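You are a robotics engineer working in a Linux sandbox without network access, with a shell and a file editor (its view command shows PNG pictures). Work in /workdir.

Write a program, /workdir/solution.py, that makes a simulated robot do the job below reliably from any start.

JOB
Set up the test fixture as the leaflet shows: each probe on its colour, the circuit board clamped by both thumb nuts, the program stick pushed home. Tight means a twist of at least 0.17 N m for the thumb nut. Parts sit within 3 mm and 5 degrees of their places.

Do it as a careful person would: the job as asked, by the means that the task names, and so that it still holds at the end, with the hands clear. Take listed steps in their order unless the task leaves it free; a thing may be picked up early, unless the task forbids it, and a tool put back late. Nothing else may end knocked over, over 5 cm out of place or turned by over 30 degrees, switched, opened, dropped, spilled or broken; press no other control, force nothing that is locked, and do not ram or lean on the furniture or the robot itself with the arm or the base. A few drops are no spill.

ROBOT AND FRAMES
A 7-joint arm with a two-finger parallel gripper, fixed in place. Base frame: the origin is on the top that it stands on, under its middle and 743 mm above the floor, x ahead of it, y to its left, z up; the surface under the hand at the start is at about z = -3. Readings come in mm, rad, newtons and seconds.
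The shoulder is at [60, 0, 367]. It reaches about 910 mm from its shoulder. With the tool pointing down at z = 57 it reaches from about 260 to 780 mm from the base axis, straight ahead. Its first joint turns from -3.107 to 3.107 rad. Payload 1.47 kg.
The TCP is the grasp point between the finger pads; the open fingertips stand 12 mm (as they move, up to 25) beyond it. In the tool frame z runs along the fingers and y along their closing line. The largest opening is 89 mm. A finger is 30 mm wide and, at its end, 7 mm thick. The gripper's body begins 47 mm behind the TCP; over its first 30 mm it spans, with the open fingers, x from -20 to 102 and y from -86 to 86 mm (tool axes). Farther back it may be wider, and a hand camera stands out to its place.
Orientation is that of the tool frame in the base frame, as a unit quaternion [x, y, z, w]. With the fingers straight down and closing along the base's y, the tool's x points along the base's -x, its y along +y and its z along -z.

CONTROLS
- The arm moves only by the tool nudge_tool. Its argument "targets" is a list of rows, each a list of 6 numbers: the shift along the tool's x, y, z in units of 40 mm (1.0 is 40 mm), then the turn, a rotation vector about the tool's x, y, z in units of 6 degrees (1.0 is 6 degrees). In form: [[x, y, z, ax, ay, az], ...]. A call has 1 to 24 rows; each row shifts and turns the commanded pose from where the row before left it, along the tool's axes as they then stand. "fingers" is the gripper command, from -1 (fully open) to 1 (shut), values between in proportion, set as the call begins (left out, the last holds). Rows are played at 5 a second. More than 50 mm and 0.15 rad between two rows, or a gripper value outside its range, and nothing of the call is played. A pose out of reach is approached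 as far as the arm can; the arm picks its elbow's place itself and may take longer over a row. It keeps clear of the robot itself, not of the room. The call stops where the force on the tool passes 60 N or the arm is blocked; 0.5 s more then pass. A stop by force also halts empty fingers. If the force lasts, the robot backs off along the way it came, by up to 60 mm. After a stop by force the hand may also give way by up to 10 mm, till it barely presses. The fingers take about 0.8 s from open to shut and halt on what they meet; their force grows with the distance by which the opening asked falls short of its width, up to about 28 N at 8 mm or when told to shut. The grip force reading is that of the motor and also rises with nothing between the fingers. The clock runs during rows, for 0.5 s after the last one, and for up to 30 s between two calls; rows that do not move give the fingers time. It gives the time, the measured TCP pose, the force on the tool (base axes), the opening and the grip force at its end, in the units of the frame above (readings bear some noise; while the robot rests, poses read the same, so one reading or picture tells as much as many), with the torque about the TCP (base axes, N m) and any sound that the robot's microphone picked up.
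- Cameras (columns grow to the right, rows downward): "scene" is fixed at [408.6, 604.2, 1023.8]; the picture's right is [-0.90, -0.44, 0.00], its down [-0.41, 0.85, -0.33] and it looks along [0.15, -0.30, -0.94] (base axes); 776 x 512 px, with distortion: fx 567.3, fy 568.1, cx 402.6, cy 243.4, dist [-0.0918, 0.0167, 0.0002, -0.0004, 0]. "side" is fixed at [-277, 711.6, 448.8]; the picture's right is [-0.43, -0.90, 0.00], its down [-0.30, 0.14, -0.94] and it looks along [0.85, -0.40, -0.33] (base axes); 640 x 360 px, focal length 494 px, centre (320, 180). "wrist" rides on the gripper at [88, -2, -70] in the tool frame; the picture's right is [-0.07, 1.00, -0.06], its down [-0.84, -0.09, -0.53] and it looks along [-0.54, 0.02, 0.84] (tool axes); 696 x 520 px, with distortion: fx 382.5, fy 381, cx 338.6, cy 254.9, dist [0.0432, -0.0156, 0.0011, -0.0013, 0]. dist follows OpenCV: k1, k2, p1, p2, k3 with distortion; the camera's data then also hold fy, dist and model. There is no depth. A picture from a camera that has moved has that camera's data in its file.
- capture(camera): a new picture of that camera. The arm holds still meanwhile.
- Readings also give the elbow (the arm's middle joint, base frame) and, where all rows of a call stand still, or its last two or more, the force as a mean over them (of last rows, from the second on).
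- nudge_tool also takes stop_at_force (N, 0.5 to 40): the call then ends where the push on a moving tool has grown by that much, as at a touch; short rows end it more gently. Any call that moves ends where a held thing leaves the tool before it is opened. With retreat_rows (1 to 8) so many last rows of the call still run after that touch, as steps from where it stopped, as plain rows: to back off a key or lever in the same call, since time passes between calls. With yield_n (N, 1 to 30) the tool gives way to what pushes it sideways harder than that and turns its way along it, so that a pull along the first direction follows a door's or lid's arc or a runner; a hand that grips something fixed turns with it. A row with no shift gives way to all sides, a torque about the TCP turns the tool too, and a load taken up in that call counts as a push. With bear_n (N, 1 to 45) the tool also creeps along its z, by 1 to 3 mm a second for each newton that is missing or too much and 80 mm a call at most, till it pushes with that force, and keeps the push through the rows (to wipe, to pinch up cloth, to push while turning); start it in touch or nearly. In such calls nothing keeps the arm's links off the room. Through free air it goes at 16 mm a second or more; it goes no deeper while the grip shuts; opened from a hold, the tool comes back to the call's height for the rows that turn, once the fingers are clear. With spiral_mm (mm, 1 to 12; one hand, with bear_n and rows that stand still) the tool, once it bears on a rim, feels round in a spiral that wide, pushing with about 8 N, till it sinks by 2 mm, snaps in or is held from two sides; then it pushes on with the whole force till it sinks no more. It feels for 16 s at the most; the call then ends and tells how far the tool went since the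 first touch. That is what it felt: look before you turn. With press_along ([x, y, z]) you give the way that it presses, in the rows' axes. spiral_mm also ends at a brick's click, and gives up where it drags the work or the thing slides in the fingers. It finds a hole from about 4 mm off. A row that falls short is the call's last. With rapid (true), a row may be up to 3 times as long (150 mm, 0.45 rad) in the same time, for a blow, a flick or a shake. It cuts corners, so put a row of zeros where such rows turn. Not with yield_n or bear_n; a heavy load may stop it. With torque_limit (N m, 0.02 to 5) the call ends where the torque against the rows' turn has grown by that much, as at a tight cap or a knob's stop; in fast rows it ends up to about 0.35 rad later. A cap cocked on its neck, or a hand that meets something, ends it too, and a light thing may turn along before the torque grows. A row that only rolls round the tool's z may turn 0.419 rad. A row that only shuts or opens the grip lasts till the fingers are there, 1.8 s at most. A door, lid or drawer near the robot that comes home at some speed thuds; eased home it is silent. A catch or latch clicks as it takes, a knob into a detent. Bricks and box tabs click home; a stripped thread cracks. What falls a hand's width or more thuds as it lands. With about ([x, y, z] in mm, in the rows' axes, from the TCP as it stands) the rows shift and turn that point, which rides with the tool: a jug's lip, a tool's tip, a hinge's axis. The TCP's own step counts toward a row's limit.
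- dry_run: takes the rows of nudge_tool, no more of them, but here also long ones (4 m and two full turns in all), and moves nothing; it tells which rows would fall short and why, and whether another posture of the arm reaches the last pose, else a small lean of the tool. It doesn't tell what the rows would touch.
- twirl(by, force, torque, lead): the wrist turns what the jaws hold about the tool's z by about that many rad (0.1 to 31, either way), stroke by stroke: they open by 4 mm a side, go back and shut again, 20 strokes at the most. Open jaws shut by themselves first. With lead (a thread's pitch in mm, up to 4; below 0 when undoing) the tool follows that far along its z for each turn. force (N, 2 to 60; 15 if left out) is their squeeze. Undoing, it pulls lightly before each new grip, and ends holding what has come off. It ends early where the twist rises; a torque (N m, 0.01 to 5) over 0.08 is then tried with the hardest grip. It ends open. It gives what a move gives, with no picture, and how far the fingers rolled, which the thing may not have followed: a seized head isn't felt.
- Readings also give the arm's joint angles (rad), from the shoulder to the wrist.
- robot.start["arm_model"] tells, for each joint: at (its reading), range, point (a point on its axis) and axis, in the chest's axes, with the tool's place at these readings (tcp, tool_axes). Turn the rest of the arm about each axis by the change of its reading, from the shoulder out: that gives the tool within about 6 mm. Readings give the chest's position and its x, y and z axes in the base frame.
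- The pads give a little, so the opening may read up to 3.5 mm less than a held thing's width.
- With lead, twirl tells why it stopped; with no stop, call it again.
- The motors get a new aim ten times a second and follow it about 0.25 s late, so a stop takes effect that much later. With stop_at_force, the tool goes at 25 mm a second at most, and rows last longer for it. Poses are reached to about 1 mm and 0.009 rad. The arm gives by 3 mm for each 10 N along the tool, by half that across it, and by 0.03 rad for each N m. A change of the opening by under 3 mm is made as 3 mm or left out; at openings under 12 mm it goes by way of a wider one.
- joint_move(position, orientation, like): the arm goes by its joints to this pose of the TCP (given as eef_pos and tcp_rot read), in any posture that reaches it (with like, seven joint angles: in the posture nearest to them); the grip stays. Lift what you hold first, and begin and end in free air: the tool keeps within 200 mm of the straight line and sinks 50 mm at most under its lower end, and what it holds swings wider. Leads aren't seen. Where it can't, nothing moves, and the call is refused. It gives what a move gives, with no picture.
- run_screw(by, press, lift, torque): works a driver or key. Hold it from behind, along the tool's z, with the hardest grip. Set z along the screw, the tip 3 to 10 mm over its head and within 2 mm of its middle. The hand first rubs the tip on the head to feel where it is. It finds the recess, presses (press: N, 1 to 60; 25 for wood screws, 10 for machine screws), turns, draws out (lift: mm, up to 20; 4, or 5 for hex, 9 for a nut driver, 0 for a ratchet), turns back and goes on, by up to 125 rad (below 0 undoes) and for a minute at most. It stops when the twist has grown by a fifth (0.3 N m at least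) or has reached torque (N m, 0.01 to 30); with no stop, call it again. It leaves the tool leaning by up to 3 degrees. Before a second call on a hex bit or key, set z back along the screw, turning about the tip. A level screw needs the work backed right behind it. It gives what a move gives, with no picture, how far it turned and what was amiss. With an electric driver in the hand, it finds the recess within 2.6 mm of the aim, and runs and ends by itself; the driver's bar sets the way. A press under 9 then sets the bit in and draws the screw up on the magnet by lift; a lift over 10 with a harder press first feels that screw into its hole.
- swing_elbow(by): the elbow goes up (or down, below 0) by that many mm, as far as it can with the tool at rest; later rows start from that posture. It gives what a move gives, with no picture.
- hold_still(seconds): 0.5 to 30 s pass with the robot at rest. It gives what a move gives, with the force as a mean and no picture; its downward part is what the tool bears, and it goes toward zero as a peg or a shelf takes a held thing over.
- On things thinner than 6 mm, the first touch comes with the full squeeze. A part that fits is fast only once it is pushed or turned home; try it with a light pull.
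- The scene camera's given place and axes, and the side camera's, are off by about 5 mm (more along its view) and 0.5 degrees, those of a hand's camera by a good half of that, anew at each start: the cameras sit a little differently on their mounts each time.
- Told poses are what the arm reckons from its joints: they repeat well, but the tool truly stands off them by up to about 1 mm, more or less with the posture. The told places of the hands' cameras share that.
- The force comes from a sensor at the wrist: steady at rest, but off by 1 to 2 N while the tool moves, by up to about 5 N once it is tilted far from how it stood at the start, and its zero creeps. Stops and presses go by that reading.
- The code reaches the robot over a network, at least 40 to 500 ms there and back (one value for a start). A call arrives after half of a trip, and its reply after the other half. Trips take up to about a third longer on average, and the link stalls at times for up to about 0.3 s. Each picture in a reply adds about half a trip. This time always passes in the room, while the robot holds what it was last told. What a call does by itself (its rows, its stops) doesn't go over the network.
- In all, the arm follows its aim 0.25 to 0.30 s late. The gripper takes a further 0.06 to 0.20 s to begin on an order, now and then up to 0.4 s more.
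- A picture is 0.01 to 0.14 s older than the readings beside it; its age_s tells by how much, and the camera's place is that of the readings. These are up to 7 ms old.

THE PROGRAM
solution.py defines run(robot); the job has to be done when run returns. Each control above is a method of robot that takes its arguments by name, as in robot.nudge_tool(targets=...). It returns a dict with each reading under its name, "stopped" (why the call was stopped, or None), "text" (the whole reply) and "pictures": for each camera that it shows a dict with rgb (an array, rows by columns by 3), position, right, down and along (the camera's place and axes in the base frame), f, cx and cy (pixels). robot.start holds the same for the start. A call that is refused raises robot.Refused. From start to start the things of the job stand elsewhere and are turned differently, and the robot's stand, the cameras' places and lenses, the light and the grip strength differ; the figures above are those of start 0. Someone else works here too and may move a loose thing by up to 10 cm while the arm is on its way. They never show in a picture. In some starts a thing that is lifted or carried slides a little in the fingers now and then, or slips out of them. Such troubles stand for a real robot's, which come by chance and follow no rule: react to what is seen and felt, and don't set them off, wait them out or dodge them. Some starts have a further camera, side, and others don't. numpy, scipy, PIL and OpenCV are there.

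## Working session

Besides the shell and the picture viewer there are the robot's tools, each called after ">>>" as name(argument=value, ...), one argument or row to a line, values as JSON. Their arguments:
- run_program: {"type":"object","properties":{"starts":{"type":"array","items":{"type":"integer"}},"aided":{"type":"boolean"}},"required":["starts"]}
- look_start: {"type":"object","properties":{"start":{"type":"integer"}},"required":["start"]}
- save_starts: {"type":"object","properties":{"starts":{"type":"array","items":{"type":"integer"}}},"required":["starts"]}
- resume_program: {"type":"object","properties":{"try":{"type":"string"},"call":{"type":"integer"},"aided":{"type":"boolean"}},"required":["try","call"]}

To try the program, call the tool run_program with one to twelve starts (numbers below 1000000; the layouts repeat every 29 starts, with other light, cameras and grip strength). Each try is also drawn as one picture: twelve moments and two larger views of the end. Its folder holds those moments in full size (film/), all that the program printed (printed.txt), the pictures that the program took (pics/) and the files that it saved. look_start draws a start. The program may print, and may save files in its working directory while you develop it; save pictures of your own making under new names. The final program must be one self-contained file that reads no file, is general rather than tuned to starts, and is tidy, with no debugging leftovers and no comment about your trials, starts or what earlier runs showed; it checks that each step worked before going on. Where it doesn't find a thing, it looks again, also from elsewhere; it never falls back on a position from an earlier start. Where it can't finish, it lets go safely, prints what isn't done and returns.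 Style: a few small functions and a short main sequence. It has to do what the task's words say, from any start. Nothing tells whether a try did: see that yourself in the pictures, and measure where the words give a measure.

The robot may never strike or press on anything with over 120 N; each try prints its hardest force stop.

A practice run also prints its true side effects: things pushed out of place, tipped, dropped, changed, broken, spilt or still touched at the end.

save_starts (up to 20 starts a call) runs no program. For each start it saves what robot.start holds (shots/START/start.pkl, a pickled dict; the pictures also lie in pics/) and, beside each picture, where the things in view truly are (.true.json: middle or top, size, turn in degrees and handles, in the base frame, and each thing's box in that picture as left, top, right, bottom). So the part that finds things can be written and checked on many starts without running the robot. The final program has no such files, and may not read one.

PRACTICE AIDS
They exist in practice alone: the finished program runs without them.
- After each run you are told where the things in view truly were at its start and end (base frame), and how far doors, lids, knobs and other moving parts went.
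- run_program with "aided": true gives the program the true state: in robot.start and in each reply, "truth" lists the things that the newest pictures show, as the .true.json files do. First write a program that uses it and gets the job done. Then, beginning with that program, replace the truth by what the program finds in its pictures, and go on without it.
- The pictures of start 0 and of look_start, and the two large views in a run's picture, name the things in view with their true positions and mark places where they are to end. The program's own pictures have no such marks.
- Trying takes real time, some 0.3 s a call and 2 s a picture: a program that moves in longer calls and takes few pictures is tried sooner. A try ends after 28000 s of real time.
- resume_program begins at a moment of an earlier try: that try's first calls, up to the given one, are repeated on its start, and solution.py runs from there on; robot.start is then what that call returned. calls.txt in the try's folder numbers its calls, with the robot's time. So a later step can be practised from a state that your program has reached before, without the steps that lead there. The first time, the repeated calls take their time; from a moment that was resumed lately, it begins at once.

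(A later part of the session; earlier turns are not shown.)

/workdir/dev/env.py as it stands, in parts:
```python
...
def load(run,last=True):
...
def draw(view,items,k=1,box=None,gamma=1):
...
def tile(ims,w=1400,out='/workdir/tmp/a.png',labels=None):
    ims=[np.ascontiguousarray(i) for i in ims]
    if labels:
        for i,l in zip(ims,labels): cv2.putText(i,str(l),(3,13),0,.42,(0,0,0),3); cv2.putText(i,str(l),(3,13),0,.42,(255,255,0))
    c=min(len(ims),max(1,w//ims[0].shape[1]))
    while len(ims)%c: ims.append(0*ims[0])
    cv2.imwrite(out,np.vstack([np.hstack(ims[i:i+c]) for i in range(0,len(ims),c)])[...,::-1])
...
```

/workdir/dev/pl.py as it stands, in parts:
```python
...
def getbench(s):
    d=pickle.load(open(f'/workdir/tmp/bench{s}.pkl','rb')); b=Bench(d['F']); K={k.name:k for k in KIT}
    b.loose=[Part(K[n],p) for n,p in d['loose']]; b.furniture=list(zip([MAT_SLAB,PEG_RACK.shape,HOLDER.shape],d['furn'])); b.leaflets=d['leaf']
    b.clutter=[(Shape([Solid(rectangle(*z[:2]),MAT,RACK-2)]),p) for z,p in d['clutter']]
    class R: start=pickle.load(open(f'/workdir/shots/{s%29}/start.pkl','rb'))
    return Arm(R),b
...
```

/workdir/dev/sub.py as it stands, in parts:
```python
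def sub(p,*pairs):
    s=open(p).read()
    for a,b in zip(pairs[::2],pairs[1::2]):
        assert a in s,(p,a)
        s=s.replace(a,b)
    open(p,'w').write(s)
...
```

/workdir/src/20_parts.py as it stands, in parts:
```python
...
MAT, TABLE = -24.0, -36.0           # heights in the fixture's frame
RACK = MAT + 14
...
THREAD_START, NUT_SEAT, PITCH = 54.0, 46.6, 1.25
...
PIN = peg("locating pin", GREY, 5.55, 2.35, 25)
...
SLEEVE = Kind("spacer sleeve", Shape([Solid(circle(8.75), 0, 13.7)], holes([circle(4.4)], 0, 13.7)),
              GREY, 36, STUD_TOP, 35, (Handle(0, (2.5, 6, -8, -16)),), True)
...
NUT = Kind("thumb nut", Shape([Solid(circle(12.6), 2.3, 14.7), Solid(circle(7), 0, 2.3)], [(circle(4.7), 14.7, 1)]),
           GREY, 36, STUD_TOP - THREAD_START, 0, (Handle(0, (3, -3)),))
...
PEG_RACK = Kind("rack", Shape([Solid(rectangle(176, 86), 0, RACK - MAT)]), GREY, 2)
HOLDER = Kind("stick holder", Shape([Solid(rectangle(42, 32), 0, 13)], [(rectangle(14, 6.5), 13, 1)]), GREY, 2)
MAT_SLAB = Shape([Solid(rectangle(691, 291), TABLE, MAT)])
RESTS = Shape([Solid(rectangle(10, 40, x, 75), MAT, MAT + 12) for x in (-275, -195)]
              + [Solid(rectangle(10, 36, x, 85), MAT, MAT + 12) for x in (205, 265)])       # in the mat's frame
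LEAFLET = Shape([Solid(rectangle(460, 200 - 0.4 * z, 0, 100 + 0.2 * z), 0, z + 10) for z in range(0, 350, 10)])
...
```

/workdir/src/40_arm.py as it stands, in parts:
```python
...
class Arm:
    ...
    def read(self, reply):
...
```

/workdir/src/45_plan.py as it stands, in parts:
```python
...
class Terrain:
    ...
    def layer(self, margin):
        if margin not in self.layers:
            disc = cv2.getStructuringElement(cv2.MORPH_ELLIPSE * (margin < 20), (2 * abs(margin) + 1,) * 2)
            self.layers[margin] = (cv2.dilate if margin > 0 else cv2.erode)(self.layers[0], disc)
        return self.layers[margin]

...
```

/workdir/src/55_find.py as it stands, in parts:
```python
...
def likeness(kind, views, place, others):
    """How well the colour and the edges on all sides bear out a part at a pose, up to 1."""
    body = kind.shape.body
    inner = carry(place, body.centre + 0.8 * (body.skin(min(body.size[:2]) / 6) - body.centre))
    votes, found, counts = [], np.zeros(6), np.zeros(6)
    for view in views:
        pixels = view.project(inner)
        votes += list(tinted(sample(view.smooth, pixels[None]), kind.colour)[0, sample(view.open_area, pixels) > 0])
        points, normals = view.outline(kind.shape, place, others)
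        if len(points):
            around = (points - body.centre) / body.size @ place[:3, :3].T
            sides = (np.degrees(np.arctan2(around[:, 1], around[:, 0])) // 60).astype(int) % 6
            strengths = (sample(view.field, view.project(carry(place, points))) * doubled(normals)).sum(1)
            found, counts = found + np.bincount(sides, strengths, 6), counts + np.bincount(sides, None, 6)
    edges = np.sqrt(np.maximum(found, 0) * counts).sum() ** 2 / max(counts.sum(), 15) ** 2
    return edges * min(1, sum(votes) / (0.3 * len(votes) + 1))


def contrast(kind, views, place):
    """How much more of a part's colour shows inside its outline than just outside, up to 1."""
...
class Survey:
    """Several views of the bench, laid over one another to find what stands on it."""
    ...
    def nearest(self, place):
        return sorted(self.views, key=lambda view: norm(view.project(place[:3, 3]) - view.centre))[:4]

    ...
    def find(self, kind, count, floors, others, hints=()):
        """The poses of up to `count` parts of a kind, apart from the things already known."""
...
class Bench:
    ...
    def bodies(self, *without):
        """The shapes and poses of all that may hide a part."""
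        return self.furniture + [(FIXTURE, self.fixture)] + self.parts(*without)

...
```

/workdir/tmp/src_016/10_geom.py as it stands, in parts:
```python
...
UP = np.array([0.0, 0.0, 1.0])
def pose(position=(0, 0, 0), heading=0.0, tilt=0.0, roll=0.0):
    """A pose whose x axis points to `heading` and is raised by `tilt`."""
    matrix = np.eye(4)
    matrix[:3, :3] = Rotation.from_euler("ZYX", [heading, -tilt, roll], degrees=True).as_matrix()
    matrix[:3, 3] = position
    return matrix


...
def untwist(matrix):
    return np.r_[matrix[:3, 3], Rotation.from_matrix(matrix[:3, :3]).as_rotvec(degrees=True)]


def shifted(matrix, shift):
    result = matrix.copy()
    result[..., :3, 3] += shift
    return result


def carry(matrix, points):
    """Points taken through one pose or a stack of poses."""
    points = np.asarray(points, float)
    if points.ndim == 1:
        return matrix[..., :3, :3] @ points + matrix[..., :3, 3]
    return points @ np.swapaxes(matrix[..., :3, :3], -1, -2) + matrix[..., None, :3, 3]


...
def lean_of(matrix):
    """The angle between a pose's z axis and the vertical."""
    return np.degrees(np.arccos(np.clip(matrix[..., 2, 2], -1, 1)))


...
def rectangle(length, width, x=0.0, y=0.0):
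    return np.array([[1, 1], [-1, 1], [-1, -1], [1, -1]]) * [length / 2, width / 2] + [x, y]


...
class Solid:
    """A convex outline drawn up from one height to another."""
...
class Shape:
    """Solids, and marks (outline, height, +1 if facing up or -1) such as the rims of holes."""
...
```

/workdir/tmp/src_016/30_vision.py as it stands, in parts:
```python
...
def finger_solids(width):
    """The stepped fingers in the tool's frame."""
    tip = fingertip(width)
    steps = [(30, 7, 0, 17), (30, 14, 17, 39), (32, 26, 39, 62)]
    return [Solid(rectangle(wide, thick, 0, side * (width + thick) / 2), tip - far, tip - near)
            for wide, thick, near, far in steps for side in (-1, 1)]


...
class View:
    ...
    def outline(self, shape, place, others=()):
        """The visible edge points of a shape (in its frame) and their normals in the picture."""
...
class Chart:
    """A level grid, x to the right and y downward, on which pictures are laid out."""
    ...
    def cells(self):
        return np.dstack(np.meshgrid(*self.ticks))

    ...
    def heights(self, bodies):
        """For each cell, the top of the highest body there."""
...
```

```bash
cd /workdir && for f in dev/mk.sh dev/pdet.sh dev/det.py dev/pl.py dev/env.py dev/hook.py dev/lg.py dev/trk.py dev/sub.py dev/names.py tmp/tab.py; do echo "=== $f"; cat $f; done; ls runs
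```

```text
=== dev/mk.sh
cd /workdir; cat src/[1-6]*.py $@ dev/hook.py > solution.py; python -m py_compile solution.py && python dev/names.py
=== dev/pdet.sh
export OMP_NUM_THREADS=1 OPENBLAS_NUM_THREADS=1 OPENCV_FOR_THREADS_NUM=1
cd /workdir/runs; ls -d $@ | xargs -P2 -n1 python ../dev/det.py
=== dev/det.py
exec(open('/workdir/dev/env.py').read())
sys.path.insert(0,'/workdir/tmp'); from tab import things
import re
LOG={}
_f=Survey.find
def find(s,kind,*a):
    t=time.time(); r=_f(s,kind,*a); LOG[kind.name]=([round(x[0],2) for x in s.last[:a[0]+1]],round(time.time()-t,1)); return r
Survey.find=find
ims=[];lab=[]
for r in [a for a in sys.argv[1:] if a[0]!='-']:
  for d in sorted(glob.glob('/workdir/runs/'+r)):
    r=d.split('/')[-1]; V=load(r); s=int(r.split('start')[1])
    ids=[i for i in range(len(V)) if 'survey' in V.L[i]['tag']][:8] or list(range(len(V)))[-8:]
    al=V[2:ids[-1]+1]; vs=al[-8:]
    for v in al: v.eye=v.told
    F,C=calibrate(al[1:],spot_fixture(al[0])[0])
    for v in al: v.eye=v.told@C
    t=time.time(); b=Bench(F); b.update(vs)
    bad=[]; errs=[]
    for th in things(s if s<40 else s%29):
        c=[(norm(carry(p.place,(p.kind.shape.corners.max(0)+p.kind.shape.corners.min(0))/2)-th['centre']),p) for p in b.loose if p.kind.name==th['name']]
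        e,p=min(c,key=lambda x:x[0]) if c else (999,None); errs.append(e)
        if e>2.5 or abs(lean_of(p.place)-th['tilt']%180)>8: bad.append((th['name'],round(float(e),1),th['tilt'],p and round(lean_of(p.place)),carry(inv(F),th['centre']).astype(int).tolist()))
    print(r,'t',round(time.time()-t),'bad',bad,'furn',[untwist(inv(F)@p)[[0,1,5]].round(1).tolist() for _,p in b.furniture] if '-v' in sys.argv else len(b.furniture))
    print('   ',' '.join(f"{k.split()[-1 if 'probe' not in k else 0][:4]}:{','.join('%d'%(100*x) for x in v[0])}"+(f'({v[1]})' if '-v' in sys.argv else '') for k,v in LOG.items()))
    pickle.dump(dict(F=F,loose=[(p.kind.name,p.place) for p in b.loose],furn=[p for _,p in b.furniture],leaf=b.leaflets,clutter=[(c.body.size,p) for c,p in b.clutter],cam=V.L[ids[-1]]['mount']@C,C=C),open(f'/workdir/tmp/bench{s}.pkl','wb'))
    L=[b.chart.layer(v,v.smooth,RACK) for v in vs]; im=sum(a*m[...,None] for a,m in L)/np.maximum(sum(m for a,m in L),1)[...,None]
    im=np.ascontiguousarray((255*(im/255)**.7).astype(np.uint8))
    for col,B in (((255,0,255),b.bodies()),((255,255,0),b.clutter),((255,0,0),[(Shape(LEAFLET.solids[:1]),l) for l in b.leaflets])):
        for sh,T in B:
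            for so in sh.solids: cv2.polylines(im,[cv2.convexHull(np.rint(b.chart.index(carry(inv(F)@T,so.corners))).astype(np.int32))],True,col)
    ims.append(cv2.resize(im[::-1],None,fx=.8,fy=.8,interpolation=cv2.INTER_AREA)); lab.append(r)
for i,l in zip(ims,lab): cv2.imwrite(f'/workdir/tmp/det_{l.split("start")[1]}.png',i[...,::-1])
=== dev/pl.py
exec(open('/workdir/dev/env.py').read())
def getbench(s):
    d=pickle.load(open(f'/workdir/tmp/bench{s}.pkl','rb')); b=Bench(d['F']); K={k.name:k for k in KIT}
    b.loose=[Part(K[n],p) for n,p in d['loose']]; b.furniture=list(zip([MAT_SLAB,PEG_RACK.shape,HOLDER.shape],d['furn'])); b.leaflets=d['leaf']
    b.clutter=[(Shape([Solid(rectangle(*z[:2]),MAT,RACK-2)]),p) for z,p in d['clutter']]
    class R: start=pickle.load(open(f'/workdir/shots/{s%29}/start.pkl','rb'))
    return Arm(R),b
STEPS=[(k,pose([*RINGS[i],0])) for k,ii in ((RED,(0,4)),(YELLOW,(1,5)),(BLUE,(2,3))) for i in ii]+[(PIN,pose([*a,0])) for a in PIN_HOLES]+[(SLEEVE,pose([*a,0])) for a in STUDS]+[(PLATE,pose(14*UP)),(BOARD,pose(19*UP)),(BRIDGE,pose(20.6*UP))]+[(NUT,pose([*a,57])) for a in STUDS]+[(STICK,pose([*SOCKET,0],90))]
if __name__=='__main__':
  for s in map(int,sys.argv[1:]):
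    arm,b=getbench(s); out=[]
    for kind,seat in STEPS:
        t=time.time()
        try: p=choose(arm,b,kind,b.fixture@seat)
        except Lost: p=None
        P=[]
        if p and not p.final:
            out.append(f"ASIDE({p.part.kind.name} {p.cost:.0f} {time.time()-t:.0f}s)"); p.part.place=p.goal; p=choose(arm,b,kind,b.fixture@seat)
        nm=kind.name.split()[-1][:3]
        if p is None: out.append(f'{nm}:NONE/{len(P)}'); b.loose.remove(next(q for q in b.loose if q.kind is kind))
        else:
            a,c=polar(p.part.place@p.grip),polar(p.goal@p.grip); out.append(f'{nm}:{p.cost:.0f}'+(f'[{a[3]:.0f},{a[4]:.0f}>{c[3]:.0f},{c[4]:.0f} z{carry(p.goal@p.grip,finger_solids(kind.width)[0].corners)[:,2].min()-(b.fixture@seat)[2,3]:.0f} {time.time()-t:.0f}s]' if p.cost>8.5 else '')); b.loose.remove(p.part)
        b.mounted.append((kind,seat if kind is not NUT else shifted(seat,-10.4*UP)))
    print(s,' '.join(out))
=== dev/env.py
import glob,pickle,sys,time
for f in sorted(glob.glob('/workdir/src/*.py')): exec(compile(open(f).read(),f,'exec'))
np.set_printoptions(precision=2,suppress=True,linewidth=200)
def load(run,last=True):
    run=glob.glob(f'/workdir/runs/{run}')[0]
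    L=pickle.load(open(run+'/shots.pkl','rb'))
    class Lazy:
        def __len__(s): return len(L)
        def __getitem__(s,i):
            if isinstance(i,slice): return [s[k] for k in range(len(L))[i]]
            d=L[i]; W=[x for x in L if x['mount'] is not None][-1]
            v=View(d['pic'],W['correction'] if d['mount'] is not None else np.eye(4),W['mount'] if d['mount'] is not None else None,d['width'],W.get('white',(1,1,1))); v.tag=d['tag']; v.n=i; v.log=d; return v
    z=Lazy(); z.L=L; z.dir=run
    if 'white' not in L[-1]: [x for x in L if x['mount'] is not None][-1]['white']=colour_cast(z[2])
    return z
def draw(view,items,k=1,box=None,gamma=1):
    im=view.rgb
    x0,y0=0,0
    if box is not None:
        c=view.project(items[0][1][:3,3]) if np.isscalar(box) else None
        x0,y0,x1,y1=(int(np.clip(c[0]-box,0,696-2*box)),int(np.clip(c[1]-box,0,520-2*box)),0,0) if c is not None else box
        if c is not None: x1,y1=x0+2*box,y0+2*box
        im=im[y0:y1,x0:x1]
    im=cv2.resize((255*(im/255)**gamma).astype(np.uint8),None,fx=k,fy=k,interpolation=cv2.INTER_CUBIC)
    for sh,T in items:
        p,n=view.outline(sh,T)
        if len(p):
            for q in (view.project(carry(T,p))-[x0,y0]+.5)*k-.5: cv2.circle(im,(int(round(q[0])),int(round(q[1]))),1 if k>1.5 else 0,(255,0,255),-1)
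    return im
def tile(ims,w=1400,out='/workdir/tmp/a.png',labels=None):
    ims=[np.ascontiguousarray(i) for i in ims]
    if labels:
        for i,l in zip(ims,labels): cv2.putText(i,str(l),(3,13),0,.42,(0,0,0),3); cv2.putText(i,str(l),(3,13),0,.42,(255,255,0))
    c=min(len(ims),max(1,w//ims[0].shape[1]))
    while len(ims)%c: ims.append(0*ims[0])
    cv2.imwrite(out,np.vstack([np.hstack(ims[i:i+c]) for i in range(0,len(ims),c)])[...,::-1])
def note(*a): pass
=== dev/hook.py

# ---- development hooks
import pickle as _pk, time as _tm
np.set_printoptions(precision=2,suppress=True,linewidth=200)
_LOG=[]
_vi=View.__init__
def _vinit(self,picture,correction=np.eye(4),mount=None,width=0.0,white=(1,1,1)):
    _vi(self,picture,correction,mount,width,white); self.n=len(_LOG)
    import sys; f=sys._getframe(1); names=[]
    while f and len(names)<4: names.append(f.f_code.co_name); f=f.f_back
    _LOG.append(dict(pic=picture,correction=correction,mount=mount,width=width,white=white,tag='<'.join(n for n in names[1:] if n[0] not in '<_')))
View.__init__=_vinit
_run=run
def run(robot):
    t=_tm.time(); c=_tm.process_time()
    class Tap:
        def __getattr__(s,k): return getattr(robot,k)
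        def capture(s,**k):
            o=robot.capture(**k); o['pictures'][k['camera']]['truth']=o.get('truth'); return o
    try: _run(Tap())
    finally:
        _pk.dump(_LOG,open('shots.pkl','wb')); _pk.dump(_S,open('states.pkl','wb')); print('real',round(_tm.time()-t),'cpu',round(_tm.process_time()-c))
_OUT=open('log.txt','w')
def note(*a):
    f=lambda x: '%.2f'%x if isinstance(x,(float,np.floating)) else '('+' '.join('%g'%(round(float(v),1)+0) for v in x)+')' if isinstance(x,np.ndarray) else str(x)
    print(('\n[%d]'%len(_LOG) if a[0] in ('==','!!') else ' |'),*map(f,a),file=_OUT,flush=True,end='')
_KN={k.name:k for k in [*KIT,PEG_RACK,HOLDER]}
def _state(arm,b):
    return dict(F=b.fixture,frame=b.chart.frame,loose=[(p.kind.name,p.place) for p in b.loose],mounted=[(k.name,s) for k,s in b.mounted],furn=[p for _,p in b.furniture],leaf=b.leaflets,
        arm={k:getattr(arm,k) for k in ('aim','held','correction','white','mounts','mount')},load=arm.load and arm.load.name,clock=arm.reply['clock'],chain=arm.chain.__dict__)
def _restore(robot,d):
    b=Bench(d['frame'],1); b.fixture=d['F']; b.loose=[Part(_KN[n],p) for n,p in d['loose']]; b.mounted=[(_KN[n],p) for n,p in d['mounted']]
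    b.furniture=list(zip([MAT_SLAB,RESTS,PEG_RACK.shape,HOLDER.shape],d['furn'] if 'clutter' not in d else [d['frame']@pose([0,-63,0])]*2+d['furn'][1:])); b.leaflets=d['leaf']
    arm=Arm.__new__(Arm); arm.robot=robot; arm.zero=np.zeros(3); arm.chain=Chain.__new__(Chain); arm.chain.__dict__=d['chain']; arm.__dict__.update(d['arm']); arm.load=_KN.get(d['load'])
    if robot: arm.read(robot.start)
    return arm,b
_S=[]
_persist=persist
def persist(arm,bench,*a):
    _S.append(_state(arm,bench)); return _persist(arm,bench,*a)
=== dev/lg.py
import sys,re
# brief log: only steps with something unusual
for r in sys.argv[1:]:
    print('##',r)
    L=open(f'/workdir/runs/{r}/log.txt').read().split('\n')
    for i,l in enumerate(L):
        P=l.split(' | '); keep=[]
        for p in P[1:]:
            v=[float(x) for x in re.findall(r'-?\d+\.?\d*',p)]; w=p.split()[0]; odd=True
            if w in('seen','inspect'): odd=max(map(abs,v[:3]))>1.5 or max(map(abs,v[3:6]))>7 or v[6]<.42
            elif w=='grip': odd=max(map(abs,v[1:4]))>5
            elif w=='hold': odd=v[13]>v[6]+.06 or v[13]<.3
            elif w=='fixture': odd=max(map(abs,v[:4]))>1.2 or v[4]<.45
            elif w=='place': odd='inf' in p or v[0]>8
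            elif w in('press','down'): odd=v[5]>9 or max(map(abs,v[:2]))>1.2
            elif w=='weight': odd=v[0]<-1.5
            elif w=='nut': odd=max(map(abs,v[:2]))>3 or v[3]<.4
            elif w=='home': odd=max(map(abs,v[:3]))>1.5
            elif w=='pull': odd=v[3]>-5
            elif w=='twirl': p=' '.join(p.split()[:2])+('T' if 'twist at the wrist' in p else ' '.join(p.split()[2:]))
            if odd: keep.append(p)
        if keep or '!!' in l or (i+1<len(L) and '!!' in L[i+1]): print(' | '.join([P[0]]+keep))
=== dev/trk.py
exec(open('/workdir/dev/env.py').read())
z=load(sys.argv[1]); name=sys.argv[2]; a,b=(int(x) for x in sys.argv[3:5]) if len(sys.argv)>3 else (0,len(z)); last=None
for i in range(a,min(b,len(z))):
    T=z.L[i]['pic'].get('truth')
    if not T or z.L[i]['mount'] is None: continue
    cur=[(*map(int,t['centre']),t['tilt']) for t in T if name in t['name']]
    if last is None or len(cur)!=len(last) or (cur and abs(np.array(cur)-last).max()>1): print(i,'<'.join(z.L[i]['tag'].split('<')[:2]),z[i].tool[:3,3].round().astype(int),*cur); last=cur
=== dev/sub.py
def sub(p,*pairs):
    s=open(p).read()
    for a,b in zip(pairs[::2],pairs[1::2]):
        assert a in s,(p,a)
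        s=s.replace(a,b)
    open(p,'w').write(s)
def cut(p,a,b,new):
    s=open(p).read(); i=s.index(a); j=s.index(b,i) if b else len(s)
    open(p,'w').write(s[:i]+new+s[j:])
=== dev/names.py
import ast,builtins,symtable,sys
src=open('/workdir/solution.py').read(); top=symtable.symtable(src,'s','exec')
defined={s.get_name() for s in top.get_symbols() if s.is_assigned() or s.is_imported() or s.is_namespace()}; used=set()
def walk(t):
    for s in t.get_symbols():
        if s.is_referenced() and (s.is_global() or t is top):
            used.add(s.get_name())
            if s.get_name() not in defined and not hasattr(builtins,s.get_name()): print('undefined',t.get_name(),s.get_name())
    for c in t.get_children(): walk(c)
walk(top); print('unused',sorted(n for n in defined-used if n[0]!='_'))
tree=ast.parse(src); attrs={n.attr for n in ast.walk(tree) if isinstance(n,ast.Attribute) and isinstance(n.ctx,ast.Load)}
print('unused methods',[f.name for c in tree.body if isinstance(c,ast.ClassDef) for f in c.body if isinstance(f,ast.FunctionDef) and f.name[0]!='_' and f.name not in attrs])
=== tmp/tab.py
import json,glob,pickle,collections
def things(s):
    out={}
    for f in glob.glob(f'shots/{s}/pics/*.true.json'):
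        for t in json.load(open(f))['things']:
            out[(t['name'],tuple(t['centre']))]=t
    return list(out.values())
if __name__=='__main__':
  for s in range(40):
    d=pickle.load(open(f'shots/{s}/start.pkl','rb'))
    T=things(s)
    st=[t for t in T if t['name']=='program stick']
    print(s,d['eef_pos'],d['tcp_rot'],list(d['pictures'])[2:],len(T),[(t['centre'],t['size'],t['yaw'],t['tilt'],t['foot_top_z']) for t in st], [(t['name'],t['tilt']) for t in T if t['tilt'] and t['name']!='program stick'])
003_start3
004_start3
005_start3
006_start3
007_start5
007_start9
008_start9
009_start0
009_start20
009_start21
009_start22
009_start24
009_start26
009_start4
009_start8
010_start4
011_start22
011_start4
012_start22
012_start4
013_start22
014_start22
015_start22
016_start0
016_start4
016_start7
016_start9
```

```bash
cd /workdir && python - <<'E'
import sys; sys.path.insert(0,'dev')
from sub import *
sub('tmp/tab.py',"glob.glob(f'shots/","glob.glob(f'/workdir/shots/")
sub('dev/det.py',"clutter=[(c.body.size,p) for c,p in b.clutter],","","((255,255,0),b.clutter),","",
 "ids=[i for i in range(len(V)) if 'survey' in V.L[i]['tag']][:8]","ids=[i for i in range(len(V)) if 'survey' in V.L[i]['tag'] or 'overlook' in V.L[i]['tag']][:8]")
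sub('dev/pl.py',"[MAT_SLAB,PEG_RACK.shape,HOLDER.shape]","[MAT_SLAB,RESTS,PEG_RACK.shape,HOLDER.shape]",
"    b.clutter=[(Shape([Solid(rectangle(*z[:2]),MAT,RACK-2)]),p) for z,p in d['clutter']]\n","",
"finger_solids(kind.width)","finger_solids(p.width)","(NUT,pose([*a,57]))","(NUT,pose([*a,NUT_SEAT]))","seat if kind is not NUT else shifted(seat,-10.4*UP)","seat")
E
time sh dev/pdet.sh 016_* 009_start2* 009_start8 007_start5 2>&1 | tail -40
```

```text
009_start20 t 39 bad [] furn 4
    rack:78 hold:68,15 plat:91 boar:76,14 brid:79 stic:74 nut:68,65,47 red:83,79,19 yell:87,86,4 blue:79,74 slee:95,88 pin:57,52,6
007_start5 t 39 bad [] furn 4
    rack:80 hold:70,21 plat:88 boar:80 brid:83,33 stic:72 nut:81,80,45 red:76,70,15 yell:86,81 blue:76,71 slee:98,71,13 pin:57,53,12
009_start22 t 39 bad [] furn 4
    rack:72 hold:47,20 plat:88 boar:75,8 brid:86,40 stic:70,6 nut:82,78,41 red:87,77,22 yell:92,89 blue:85,74 slee:97,47,20 pin:60,53,26
009_start21 t 41 bad [('spacer sleeve', 125.6, 90, 0, [51, -221, -28])] furn 4
    rack:75 hold:59,20 plat:88 boar:76 brid:74,25 stic:71 nut:78,75,42 red:76,74,14 yell:84,82 blue:71,71 slee:99,59,55 pin:64,56,17
009_start26 t 47 bad [] furn 4
    rack:73 hold:61,17 plat:82 boar:77 brid:81 stic:78 nut:77,72,38 red:82,81,12 yell:88,81 blue:82,71 slee:95,42,21 pin:61,60,19
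009_start24 t 51 bad [] furn 4
    rack:75 hold:71,22 plat:92 boar:79,9 brid:87,26 stic:73 nut:84,74,48 red:81,79,14 yell:81,78,14 blue:78,69 slee:96,81 pin:57,44,26
009_start8 t 42 bad [] furn 4
    rack:77 hold:66,15 plat:88 boar:80 brid:79,28 stic:74,6 nut:79,77,47 red:82,74,14 yell:85,80 blue:77,77,2 slee:99,99 pin:68,56,10
016_start0 t 42 bad [] furn 4
    rack:73,31 hold:65,23 plat:86 boar:63,18 brid:71 stic:71,3 nut:80,75,45 red:76,62 yell:81,71 blue:71,69,2 slee:97,97 pin:52,47,12
016_start4 t 41 bad [] furn 4
    rack:75 hold:63,20 plat:95 boar:78,8 brid:82,28 stic:73,7 nut:81,69,45 red:77,72,10 yell:88,84 blue:76,62 slee:99,97 pin:63,60,9
016_start7 t 41 bad [] furn 4
    rack:74 hold:65,19 plat:87 boar:80 brid:78,23 stic:73 nut:81,79,42 red:91,85,14 yell:80,77 blue:82,79 slee:101,84 pin:65,64,7
016_start9 t 45 bad [('yellow probe', 2.9, 6, 0, [-143, -176, -8]), ('thumb nut', 2.5, 0, 0, [69, -196, -17])] furn 4
    rack:73,23 hold:66,23 plat:85 boar:79 brid:83,24 stic:82 nut:81,76,42 red:91,80,19 yell:85,83,9 blue:87,75 slee:96,47,15 pin:67,65,11
real	4m38.873s
user	8m4.548s
sys	0m13.274s
```

View /workdir/tmp/det_21.png

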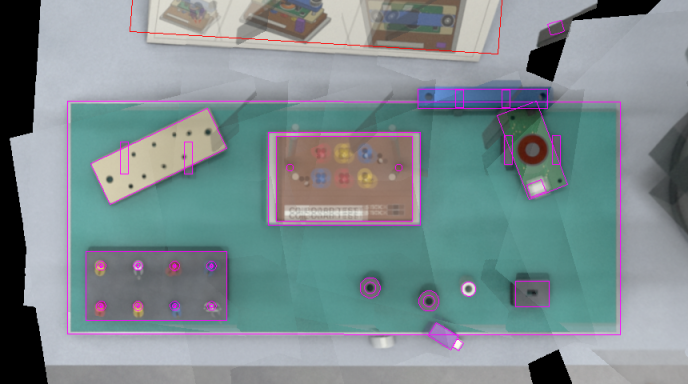

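```bash
cd /workdir && cat > dev/sv.py <<'E'
exec(open('/workdir/dev/pl.py').read().split("if __name__")[0])
def survey_of(r):
    V=load(r); s=int(r.split('start')[1]); arm,b=getbench(s); d=pickle.load(open(f'/workdir/tmp/bench{s}.pkl','rb'))
    ids=[i for i in range(len(V)) if 'survey' in V.L[i]['tag'] or 'overlook' in V.L[i]['tag']][:8] or list(range(len(V)))[-8:]
    vs=V[ids[0]:ids[-1]+1]
    for v in vs: v.eye=v.told@d['C']
    return arm,b,vs
E
cat > tmp/t.py <<'E'
exec(open('/workdir/dev/sv.py').read())
arm,b,vs=survey_of('009_start21')
b.loose=[p for p in b.loose if p.kind not in (SLEEVE,PIN)]
S=Survey(b.chart,vs,[])
behind = b.chart.heights([(LEAFLET, place) for place in b.leaflets]) > TABLE
floors = np.where(ndimage.maximum_filter(behind, 7), np.inf, b.chart.heights(b.bodies()))
S.find(SLEEVE,2,floors,b.bodies())
ims=[];lab=[]
for sc,pl in S.last[:4]:
    print(round(sc,2),untwist(inv(b.fixture)@pl)[:3],lean_of(pl),likeness(SLEEVE,S.nearest(pl),pl,b.bodies()),contrast(SLEEVE,S.nearest(pl),pl),[len(v.outline(SLEEVE.shape,pl,b.bodies())[0]) for v in S.nearest(pl)])
    for v in S.nearest(pl): ims.append(draw(v,[(SLEEVE.shape,pl)],3,45)); lab.append(round(sc,2))
tile(ims,1100,labels=lab)
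E
python tmp/t.py
```

```text
0.99 [ 155.34 -151.9   -24.  ] 8.537736462515939e-07 0.820049754739297 0.8267762771579565 [52, 66, 0, 0]
0.54 [  51.79 -228.16  -27.25] 89.99999999999999 0.5151097996766638 0.14848461329504448 [72, 80, 23, 0]
0.26 [  69.98 -224.04  -27.25] 89.99999999999999 0.2167886932808399 0.23010141210049362 [60, 69, 0, 0]
0.1 [406.39  -6.09 -36.  ] 1.2074182697257333e-06 0.07125668636564687 0.12635078969243563 [85, 86, 0, 0]
```

View /workdir/tmp/a.png

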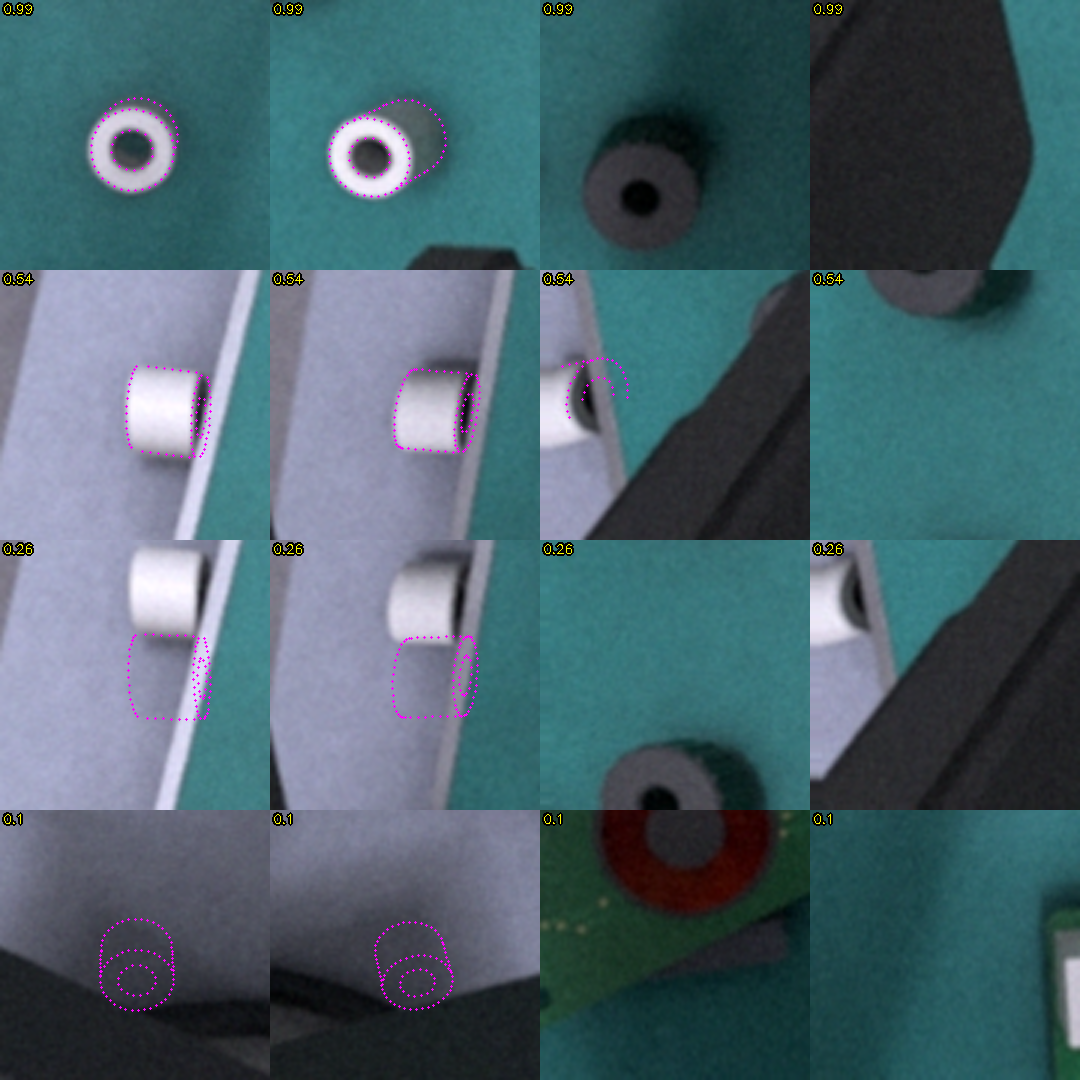

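```bash
cd /workdir && cat > tmp/t.py <<'E'
exec(open('/workdir/dev/sv.py').read())
arm,b,vs=survey_of('009_start21'); V=load('009_start21'); print([(i,x['tag']) for i,x in enumerate(V.L)],[v.n for v in vs])
C=pickle.load(open(f'/workdir/tmp/bench21.pkl','rb'))['C']
vs=V[vs[-1].n-7:vs[-1].n+1]
for v in vs: v.eye=v.told@C
b.loose=[p for p in b.loose if p.kind not in (SLEEVE,PIN)]
S=Survey(b.chart,vs,[])
behind = b.chart.heights([(LEAFLET, place) for place in b.leaflets]) > TABLE
floors = np.where(ndimage.maximum_filter(behind, 7), np.inf, b.chart.heights(b.bodies()))
S.find(SLEEVE,2,floors,b.bodies())
for sc,pl in S.last[:4]:
    print(round(sc,2),untwist(inv(b.fixture)@pl)[:3],lean_of(pl),likeness(SLEEVE,S.nearest(pl),pl,b.bodies()),contrast(SLEEVE,S.nearest(pl),pl),[(v.n,len(v.outline(SLEEVE.shape,pl,b.bodies())[0])) for v in S.nearest(pl)])
arm,b=getbench(21)
pl=[p.place for p in b.loose if p.kind is SLEEVE][1]
print(untwist(inv(b.fixture)@pl)[:3],lean_of(pl),likeness(SLEEVE,S.nearest(pl),pl,[]),contrast(SLEEVE,S.nearest(pl),pl),[(v.n,len(v.outline(SLEEVE.shape,pl)[0])) for v in S.nearest(pl)])
tile([draw(v,[(SLEEVE.shape,pl)],2,60) for v in S.nearest(pl)],1000)
E
python tmp/t.py
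```

```text
[(0, 'run<run'), (1, 'run<run'), (2, 'find_fixture<run<run'), (3, 'calibrate<run<run'), (4, 'calibrate<run<run'), (5, 'calibrate<run<run'), (6, 'calibrate<run<run'), (7, 'calibrate<run<run'), (8, 'calibrate<run<run'), (9, 'calibrate<run<run'), (10, 'overlook<survey<run'), (11, 'overlook<survey<run'), (12, 'overlook<survey<run'), (13, 'overlook<survey<run'), (14, 'overlook<survey<run'), (15, 'overlook<survey<run'), (16, 'overlook<survey<run'), (17, 'overlook<survey<run')] [10, 11, 12, 13, 14, 15, 16, 17]
0.99 [ 155.34 -151.9   -24.  ] 8.537736462515939e-07 0.820049754739297 0.8267762771579565 [(14, 52), (17, 66), (13, 0), (10, 0)]
0.54 [  51.79 -228.16  -27.25] 89.99999999999999 0.5151097996766638 0.14848461329504448 [(14, 72), (13, 80), (10, 23), (17, 0)]
0.26 [  69.98 -224.04  -27.25] 89.99999999999999 0.2167886932808399 0.23010141210049362 [(14, 60), (13, 69), (17, 0), (10, 0)]
0.1 [406.39  -6.09 -36.  ] 1.2074182697257333e-06 0.07125668636564687 0.12635078969243563 [(16, 85), (15, 86), (17, 0), (14, 0)]
[262.63 181.18 -27.25] 89.99999999999999 0.0 0 [(17, 13), (16, 0), (15, 0), (10, 0)]
```

View /workdir/tmp/a.png

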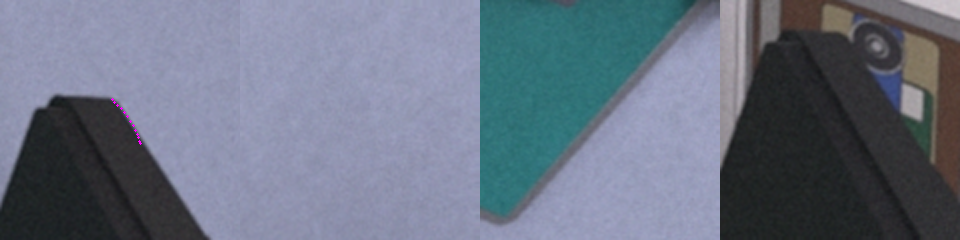

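```bash
cd /workdir && python - <<'E'
import sys; sys.path.insert(0,'dev')
from sub import *
sub('src/55_find.py',"max(counts.sum(), 15) ** 2","max(counts.sum(), 40) ** 2")
E
export OMP_NUM_THREADS=1 OPENBLAS_NUM_THREADS=1; time (python dev/pl.py 0 4 7 8 9 > tmp/o1.txt 2>&1 & python dev/pl.py 5 20 21 22 24 26 > tmp/o2.txt 2>&1; wait); cat tmp/o1.txt tmp/o2.txt
```

```text
0 pro:1 pro:4 pro:3 pro:4 pro:3 pro:5 pin:5 pin:4 sle:2 sle:2 pla:3 boa:8 bri:1 nut:0 nut:0 sti:12[16,-35>-119,55 z2 17s]
4 pro:1 pro:1 pro:3 pro:4 pro:2 pro:2 pin:8 pin:6 sle:2 sle:2 pla:1 boa:7 bri:0 nut:0 nut:0 sti:10[14,50>60,-40 z2 0s]
7 pro:2 pro:3 pro:2 pro:1 pro:2 pro:4 pin:7 pin:8 sle:2 sle:2 pla:1 boa:9[-2,-5>173,-5 z-3 0s] bri:0 nut:0 nut:0 sti:10[-109,55>71,-35 z2 0s]
8 pro:1 pro:3 pro:2 pro:2 pro:2 pro:4 pin:5 pin:5 sle:2 sle:2 pla:3 boa:8 bri:0 nut:0 nut:1 ASIDE(program stick 33 21s) sti:9[8,55>72,-35 z2 21s]
9 pro:1 pro:1 pro:2 pro:1 pro:2 pro:2 pin:5 pin:3 sle:2 ASIDE(spacer sleeve 21 25s) sle:12[128,70>-2,-20 z3 48s] pla:2 boa:6 bri:0 nut:0 nut:0 sti:15[18,50>-54,-40 z12 20s]
5 pro:1 pro:3 pro:2 pro:4 pro:2 pro:4 pin:5 pin:5 sle:2 sle:3 pla:1 boa:3 bri:0 nut:0 nut:0 sti:13[162,50>95,-40 z2 18s]
20 pro:4 pro:4 pro:3 pro:4 pro:3 pro:4 pin:5 pin:4 sle:2 sle:2 pla:2 boa:4 bri:0 nut:1 nut:1 sti:11[140,55>83,-35 z2 0s]
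21 pro:2 pro:4 pro:4 pro:5 pro:2 pro:3 pin:5 pin:7 sle:2 sle:16[151,-15>-23,75 z2 25s] pla:2 boa:10[118,-0>7,-0 z3 0s] bri:0 nut:1 nut:1 sti:10[128,60>88,-30 z2 0s]
22 pro:1 pro:2 pro:2 pro:4 pro:3 pro:4 pin:5 pin:8 sle:2 ASIDE(spacer sleeve 23 21s) sle:16[-4,50>157,-40 z-8 45s] pla:1 boa:5 bri:0 nut:0 nut:0 sti:0
24 pro:1 pro:1 pro:2 pro:1 pro:2 pro:2 pin:5 pin:3 sle:2 sle:2 pla:1 boa:3 bri:0 nut:0 nut:0 sti:9[13,50>-45,-40 z2 0s]
26 pro:1 pro:2 pro:2 pro:4 pro:2 pro:3 pin:8 pin:8 sle:2 ASIDE(spacer sleeve 20 23s) sle:17[-89,55>155,-35 z-8 49s] pla:2 boa:3 bri:0 nut:0 nut:0 sti:10[-14,-40>-114,50 z2 0s]
real	3m2.699s
user	5m21.549s
sys	0m6.682s
```

```bash
cd /workdir && head -c 1800 runs/016_start4/log.txt; echo; echo; python dev/trk.py 016_start4 "blue" 0 30; python dev/trk.py 016_start4 "pallet" 0 30;  python dev/trk.py 016_start4 "pin" 0 30; head -c 1500 runs/016_start7/log.txt; sed -n 60,110p runs/016_start4/calls.txt | cut -c1-150
```

```text
[18] == secure yellow probe 3.39 5.06 | seen (-0.1 1 -0.1 6.3 0.4 0) 0.66 | grip 12.00 (0.2 0.1 0.3) | hold (0.2 0 0.2) (0 0.1 0) 0.50 (-0.6 -0.1 1.3) (-0.3 1.4 0.3) 0.47 | press (-0.2 0.6 7.2) (-0.4 0.1 0.1) | down (0.1 0.1 0.3) (0.4 0.5 1.7)
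[21] == secure blue probe 1.06 4.80 | seen (0.1 -2.6 -3.2 0 0 0) 0.00
[23] !! the blue probe is not where it was seen | fixture (-0.2 0.1 -0.1 0) 0.67
[31] == red probe 1.06 True 185.10 | seen (0.1 0 0 0 0 0) 0.59 | grip 12.00 (0 0.2 0) | hold (-0.1 0.1 0) (0.1 -0.4 0) 0.44 (0 0.1 -0.3) (0.6 -2 0.5) 0.45 | fixture (0.3 -0.1 0.1 0) 0.65 | place 0.01 0.00 | press (0.5 -0.3 5.4) (0 0.7 0) | down (0.5 -0.3 0.2) (-1.2 -0.2 3.3) | inspect (-0.4 0.3 -0.4 0 0 0) 0.48
[37] == red probe 1.06 True 269.80 | seen (0.4 -0.1 -0.2 0 0 0) 0.58 | grip 12.00 (0.1 -0.1 0) | hold (-0.1 0.2 0) (0.1 -0.4 0) 0.42 (0 0.2 -0.2) (0.6 -1.6 0.4) 0.43 | fixture (-0.1 0 0 0) 0.66 | place 0.00 0.00 | press (0.1 0 6.5) (0 -0.1 -0.4) | down (0.2 0.1 -0.1) (-0.9 -0.5 1.1) | inspect (-0.1 0.4 -0.7 0 0 0) 0.52
[43] == yellow probe 3.13 True 316.10 | seen (0.6 -0.3 0.9 0 0 0) 0.57 | grip 12.00 (0.3 -0.5 0) | hold (-0.1 0.1 0) (0 -0.1 0) 0.40 (0 0.2 0.3) (0.7 2.3 0.1) 0.42 | fixture (-0.1 -0.1 0.2 0) 0.64 | place 0.09 0.00 | press (0.3 -0.2 5.3) (0.2 0.2 -0.2) | down (0.7 -0.1 1.1) (-1.7 -0.1 5) | inspect (0.3 0.1 0.3 0 0 0) 0.56
[49] == yellow probe 4.21 True 370.70 | seen (0.1 0 0.1 0 0 0) 0.67 | grip 11.50 (0.1 -0.3 0) | hold (0.1 0.1 0.1) (-0.1 0.1 0) 0.46 (-0.7 0.2 1.3) (-0.5 2.3 0) 0.46 | fixture (0.1 0 -0.3 0) 0.71 | place 0.84 0.00 | press (0 0.1 7.5) (0.2 0 0.1) | down (0.7 0.3 0.2) (-1.2 -0.2 5.6) | inspect (-0.3 -0.2 0.3 0 0 0) 0.62
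[55] == blue probe 2.17 True 429.70 | seen (0.4 0.2 -0.4 0 0 0) 0.60 | grip 12.00 (0.3 0 0.2) | hold (0.1 -0.1 0.1) (0.1 -0.2 

2 find_fixture<explore [442 117 392] (718, 240, 22, 0) (675, 266, 21, 5)
21 sights<take [618 251  99] (718, 240, 22, 0) (793, 183, -742, 90)
2 find_fixture<explore [442 117 392]
2 find_fixture<explore [442 117 392] (804, 181, 26, 0) (763, 236, 26, 0)

[18] == secure yellow probe 1.06 5.39 | seen (-1.3 -0.2 0.4 1.2 6.7 0) 0.57 | grip 11.50 (-0.3 -0.2 -0.1) | hold (0.1 0 0.1) (0.3 -0.3 0) 0.43 (0 0 0) (1.2 -1.3 -0.3) 0.43 | press (0.4 -0.1 7.4) (0.2 0.4 0.1) | down (0.8 0.1 0.8) (-1.6 -0.2 4.1)
[21] == secure yellow probe 1.06 4.84 | seen (0.4 -0.8 -0.3 -3.7 -1 -0.1) 0.55 | grip 11.90 (-0.2 0 0.1) | hold (0.1 0.1 0.1) (-0.1 -0.1 0) 0.46 (0 0.1 0.1) (-0.2 -0.2 0.1) 0.46 | press (-0.9 -0.5 3.4) (0.3 0.3 -0.1) | down (-0.8 -0.1 0.2) (-0.1 -0.2 2.2)
[24] == red probe 1.61 True 167.80 | seen (0.2 -0.2 0 0 0 0) 0.56 | grip 11.50 (0.1 0.2 0) | hold (-0.2 0.2 -0.2) (0.1 -0.2 0) 0.43 (0 0.2 -0.8) (0.7 -1.3 -0.2) 0.44 | fixture (0.1 0 0 -0.1) 0.68 | place 0.01 0.00 | press (0.5 0.3 7.5) (0.2 0.1 0.3) | down (0.2 0.3 0.1) (-2.6 -0.2 4.8) | inspect (-0.7 -0.5 0.6 0 0 0) 0.56
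[30] == red probe 2.75 True 216.90 | seen (0.3 0 0.4 0 0 0) 0.66 | grip 11.90 (-0.1 0.1 0.3) | hold (0.2 0 0.2) (0.2 -0.4 0) 0.40 (-0.2 0.1 0.4) (0.3 -1 0.1) 0.43 | fixture (-0.3 0.2 0.3 0.1) 0.68 | place 0.00 0.00 | press (0.1 0.1 5.5) (0.1 0.3 0.3) | down (0.4 0.1 0.1) (-0.7 0.2 2.7) | inspect (0.1 0.2 -0.6 0 0 0) 0.57
[36] == yellow probe 1.76 True 268.30 | seen (0.3 0.3 0.6 0 0 0) 0.62 | grip 11.50 (-0.3 0.4 -0.1) | hold (0.3 -0.1 0.3) (0 -0.1 0) 0.35 (0 0.1 0.8) (1.2 -1.6 -0.3) 0.42 | fixture (0.2 -0.2 -0.3 0) 0.70 | place 0.71 0.00 | press (0.1 0.2 6.3) (-0.3 -0.1 0.3) | down (0.5 -0.2 0.7) (-0.3 -0.2 1) | inspect (0.7 0.2 -0.6 0 0 0) 0.59
[42] == yellow prob60 114.8 s joint_move
61 116.0 s joint_move
62 117.3 s hold_still
63 117.7 s capture
64 119.4 s nudge_tool
65 121.5 s nudge_tool
66 122.5 s nudge_tool
67 124.0 s nudge_tool
68 125.8 s nudge_tool
69 126.9 s nudge_tool
70 128.3 s joint_move
71 129.6 s hold_still
72 129.9 s capture
73 131.3 s nudge_tool
74 132.4 s nudge_tool
75 133.4 s nudge_tool
76 134.5 s nudge_tool
77 135.5 s nudge_tool
78 137.4 s nudge_tool
79 138.6 s nudge_tool
80 140.2 s nudge_tool
81 141.5 s nudge_tool
82 142.8 s joint_move
83 144.3 s joint_move
84 145.6 s hold_still
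85 145.9 s capture
86 147.6 s joint_move
87 149.0 s hold_still
88 149.3 s capture
89 150.7 s nudge_tool
90 152.4 s nudge_tool
91 154.5 s joint_move
92 156.2 s joint_move
93 157.5 s hold_still
94 157.8 s capture
95 159.7 s joint_move
96 161.1 s hold_still
97 161.4 s capture
98 163.0 s joint_move
99 164.4 s hold_still
100 164.7 s capture
101 166.7 s joint_move
102 168.0 s hold_still
103 168.3 s capture
104 170.0 s joint_move
105 171.4 s hold_still
106 171.7 s capture
107 173.6 s joint_move
108 174.9 s hold_still
109 175.2 s capture
110 178.7 s joint_move
```

View /workdir/start0/pics/000_side.png

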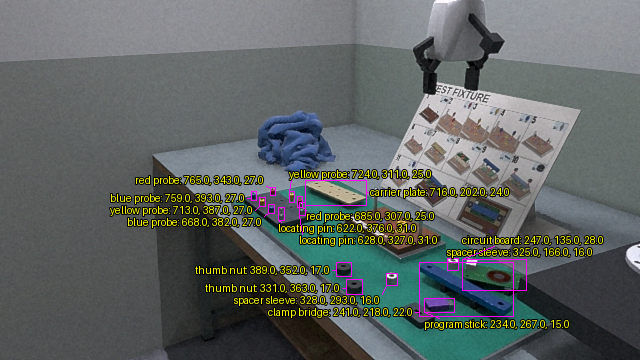

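```bash
cd /workdir && cat > tmp/t.py <<'E'
exec(open('/workdir/dev/sv.py').read())
ims=[];lab=[]
for r in ['016_start0','016_start4','016_start7','016_start9','009_start8','009_start20','009_start21','009_start22','009_start24','009_start26','007_start5']:
    V=load(r); s=int(r.split('start')[1]); d=pickle.load(open(f'/workdir/tmp/bench{s}.pkl','rb'))
    fr=d['leaf'][0]@pose(roll=68)
    ch=Chart(fr,(-250,150),(250,330),0.75)
    best=None;acc=None
    for i in range(0,18):
        if V.L[i]['mount'] is None: continue
        v=V[i]; v.eye=v.told@d['C']
        im,m=ch.layer(v,v.smooth,0)
        P=carry(fr,np.dstack([ch.cells,0*ch.cells[...,:1]]).reshape(-1,3)); D=v.eye[:3,3]-P
        w=(abs(D@fr[:3,2])/norm(D,axis=1)**3).reshape(m.shape)*m
        if acc is None: acc,best=im*m[...,None],w
        else: acc=np.where((w>best*1.3)[...,None],im,acc); best=np.where(w>best*1.3,w,best)
    ims.append(np.clip(acc[::-1],0,255).astype(np.uint8)); lab.append(r)
tile(ims,1400,labels=lab)
E
python tmp/t.py
```

```text
(no output)
```

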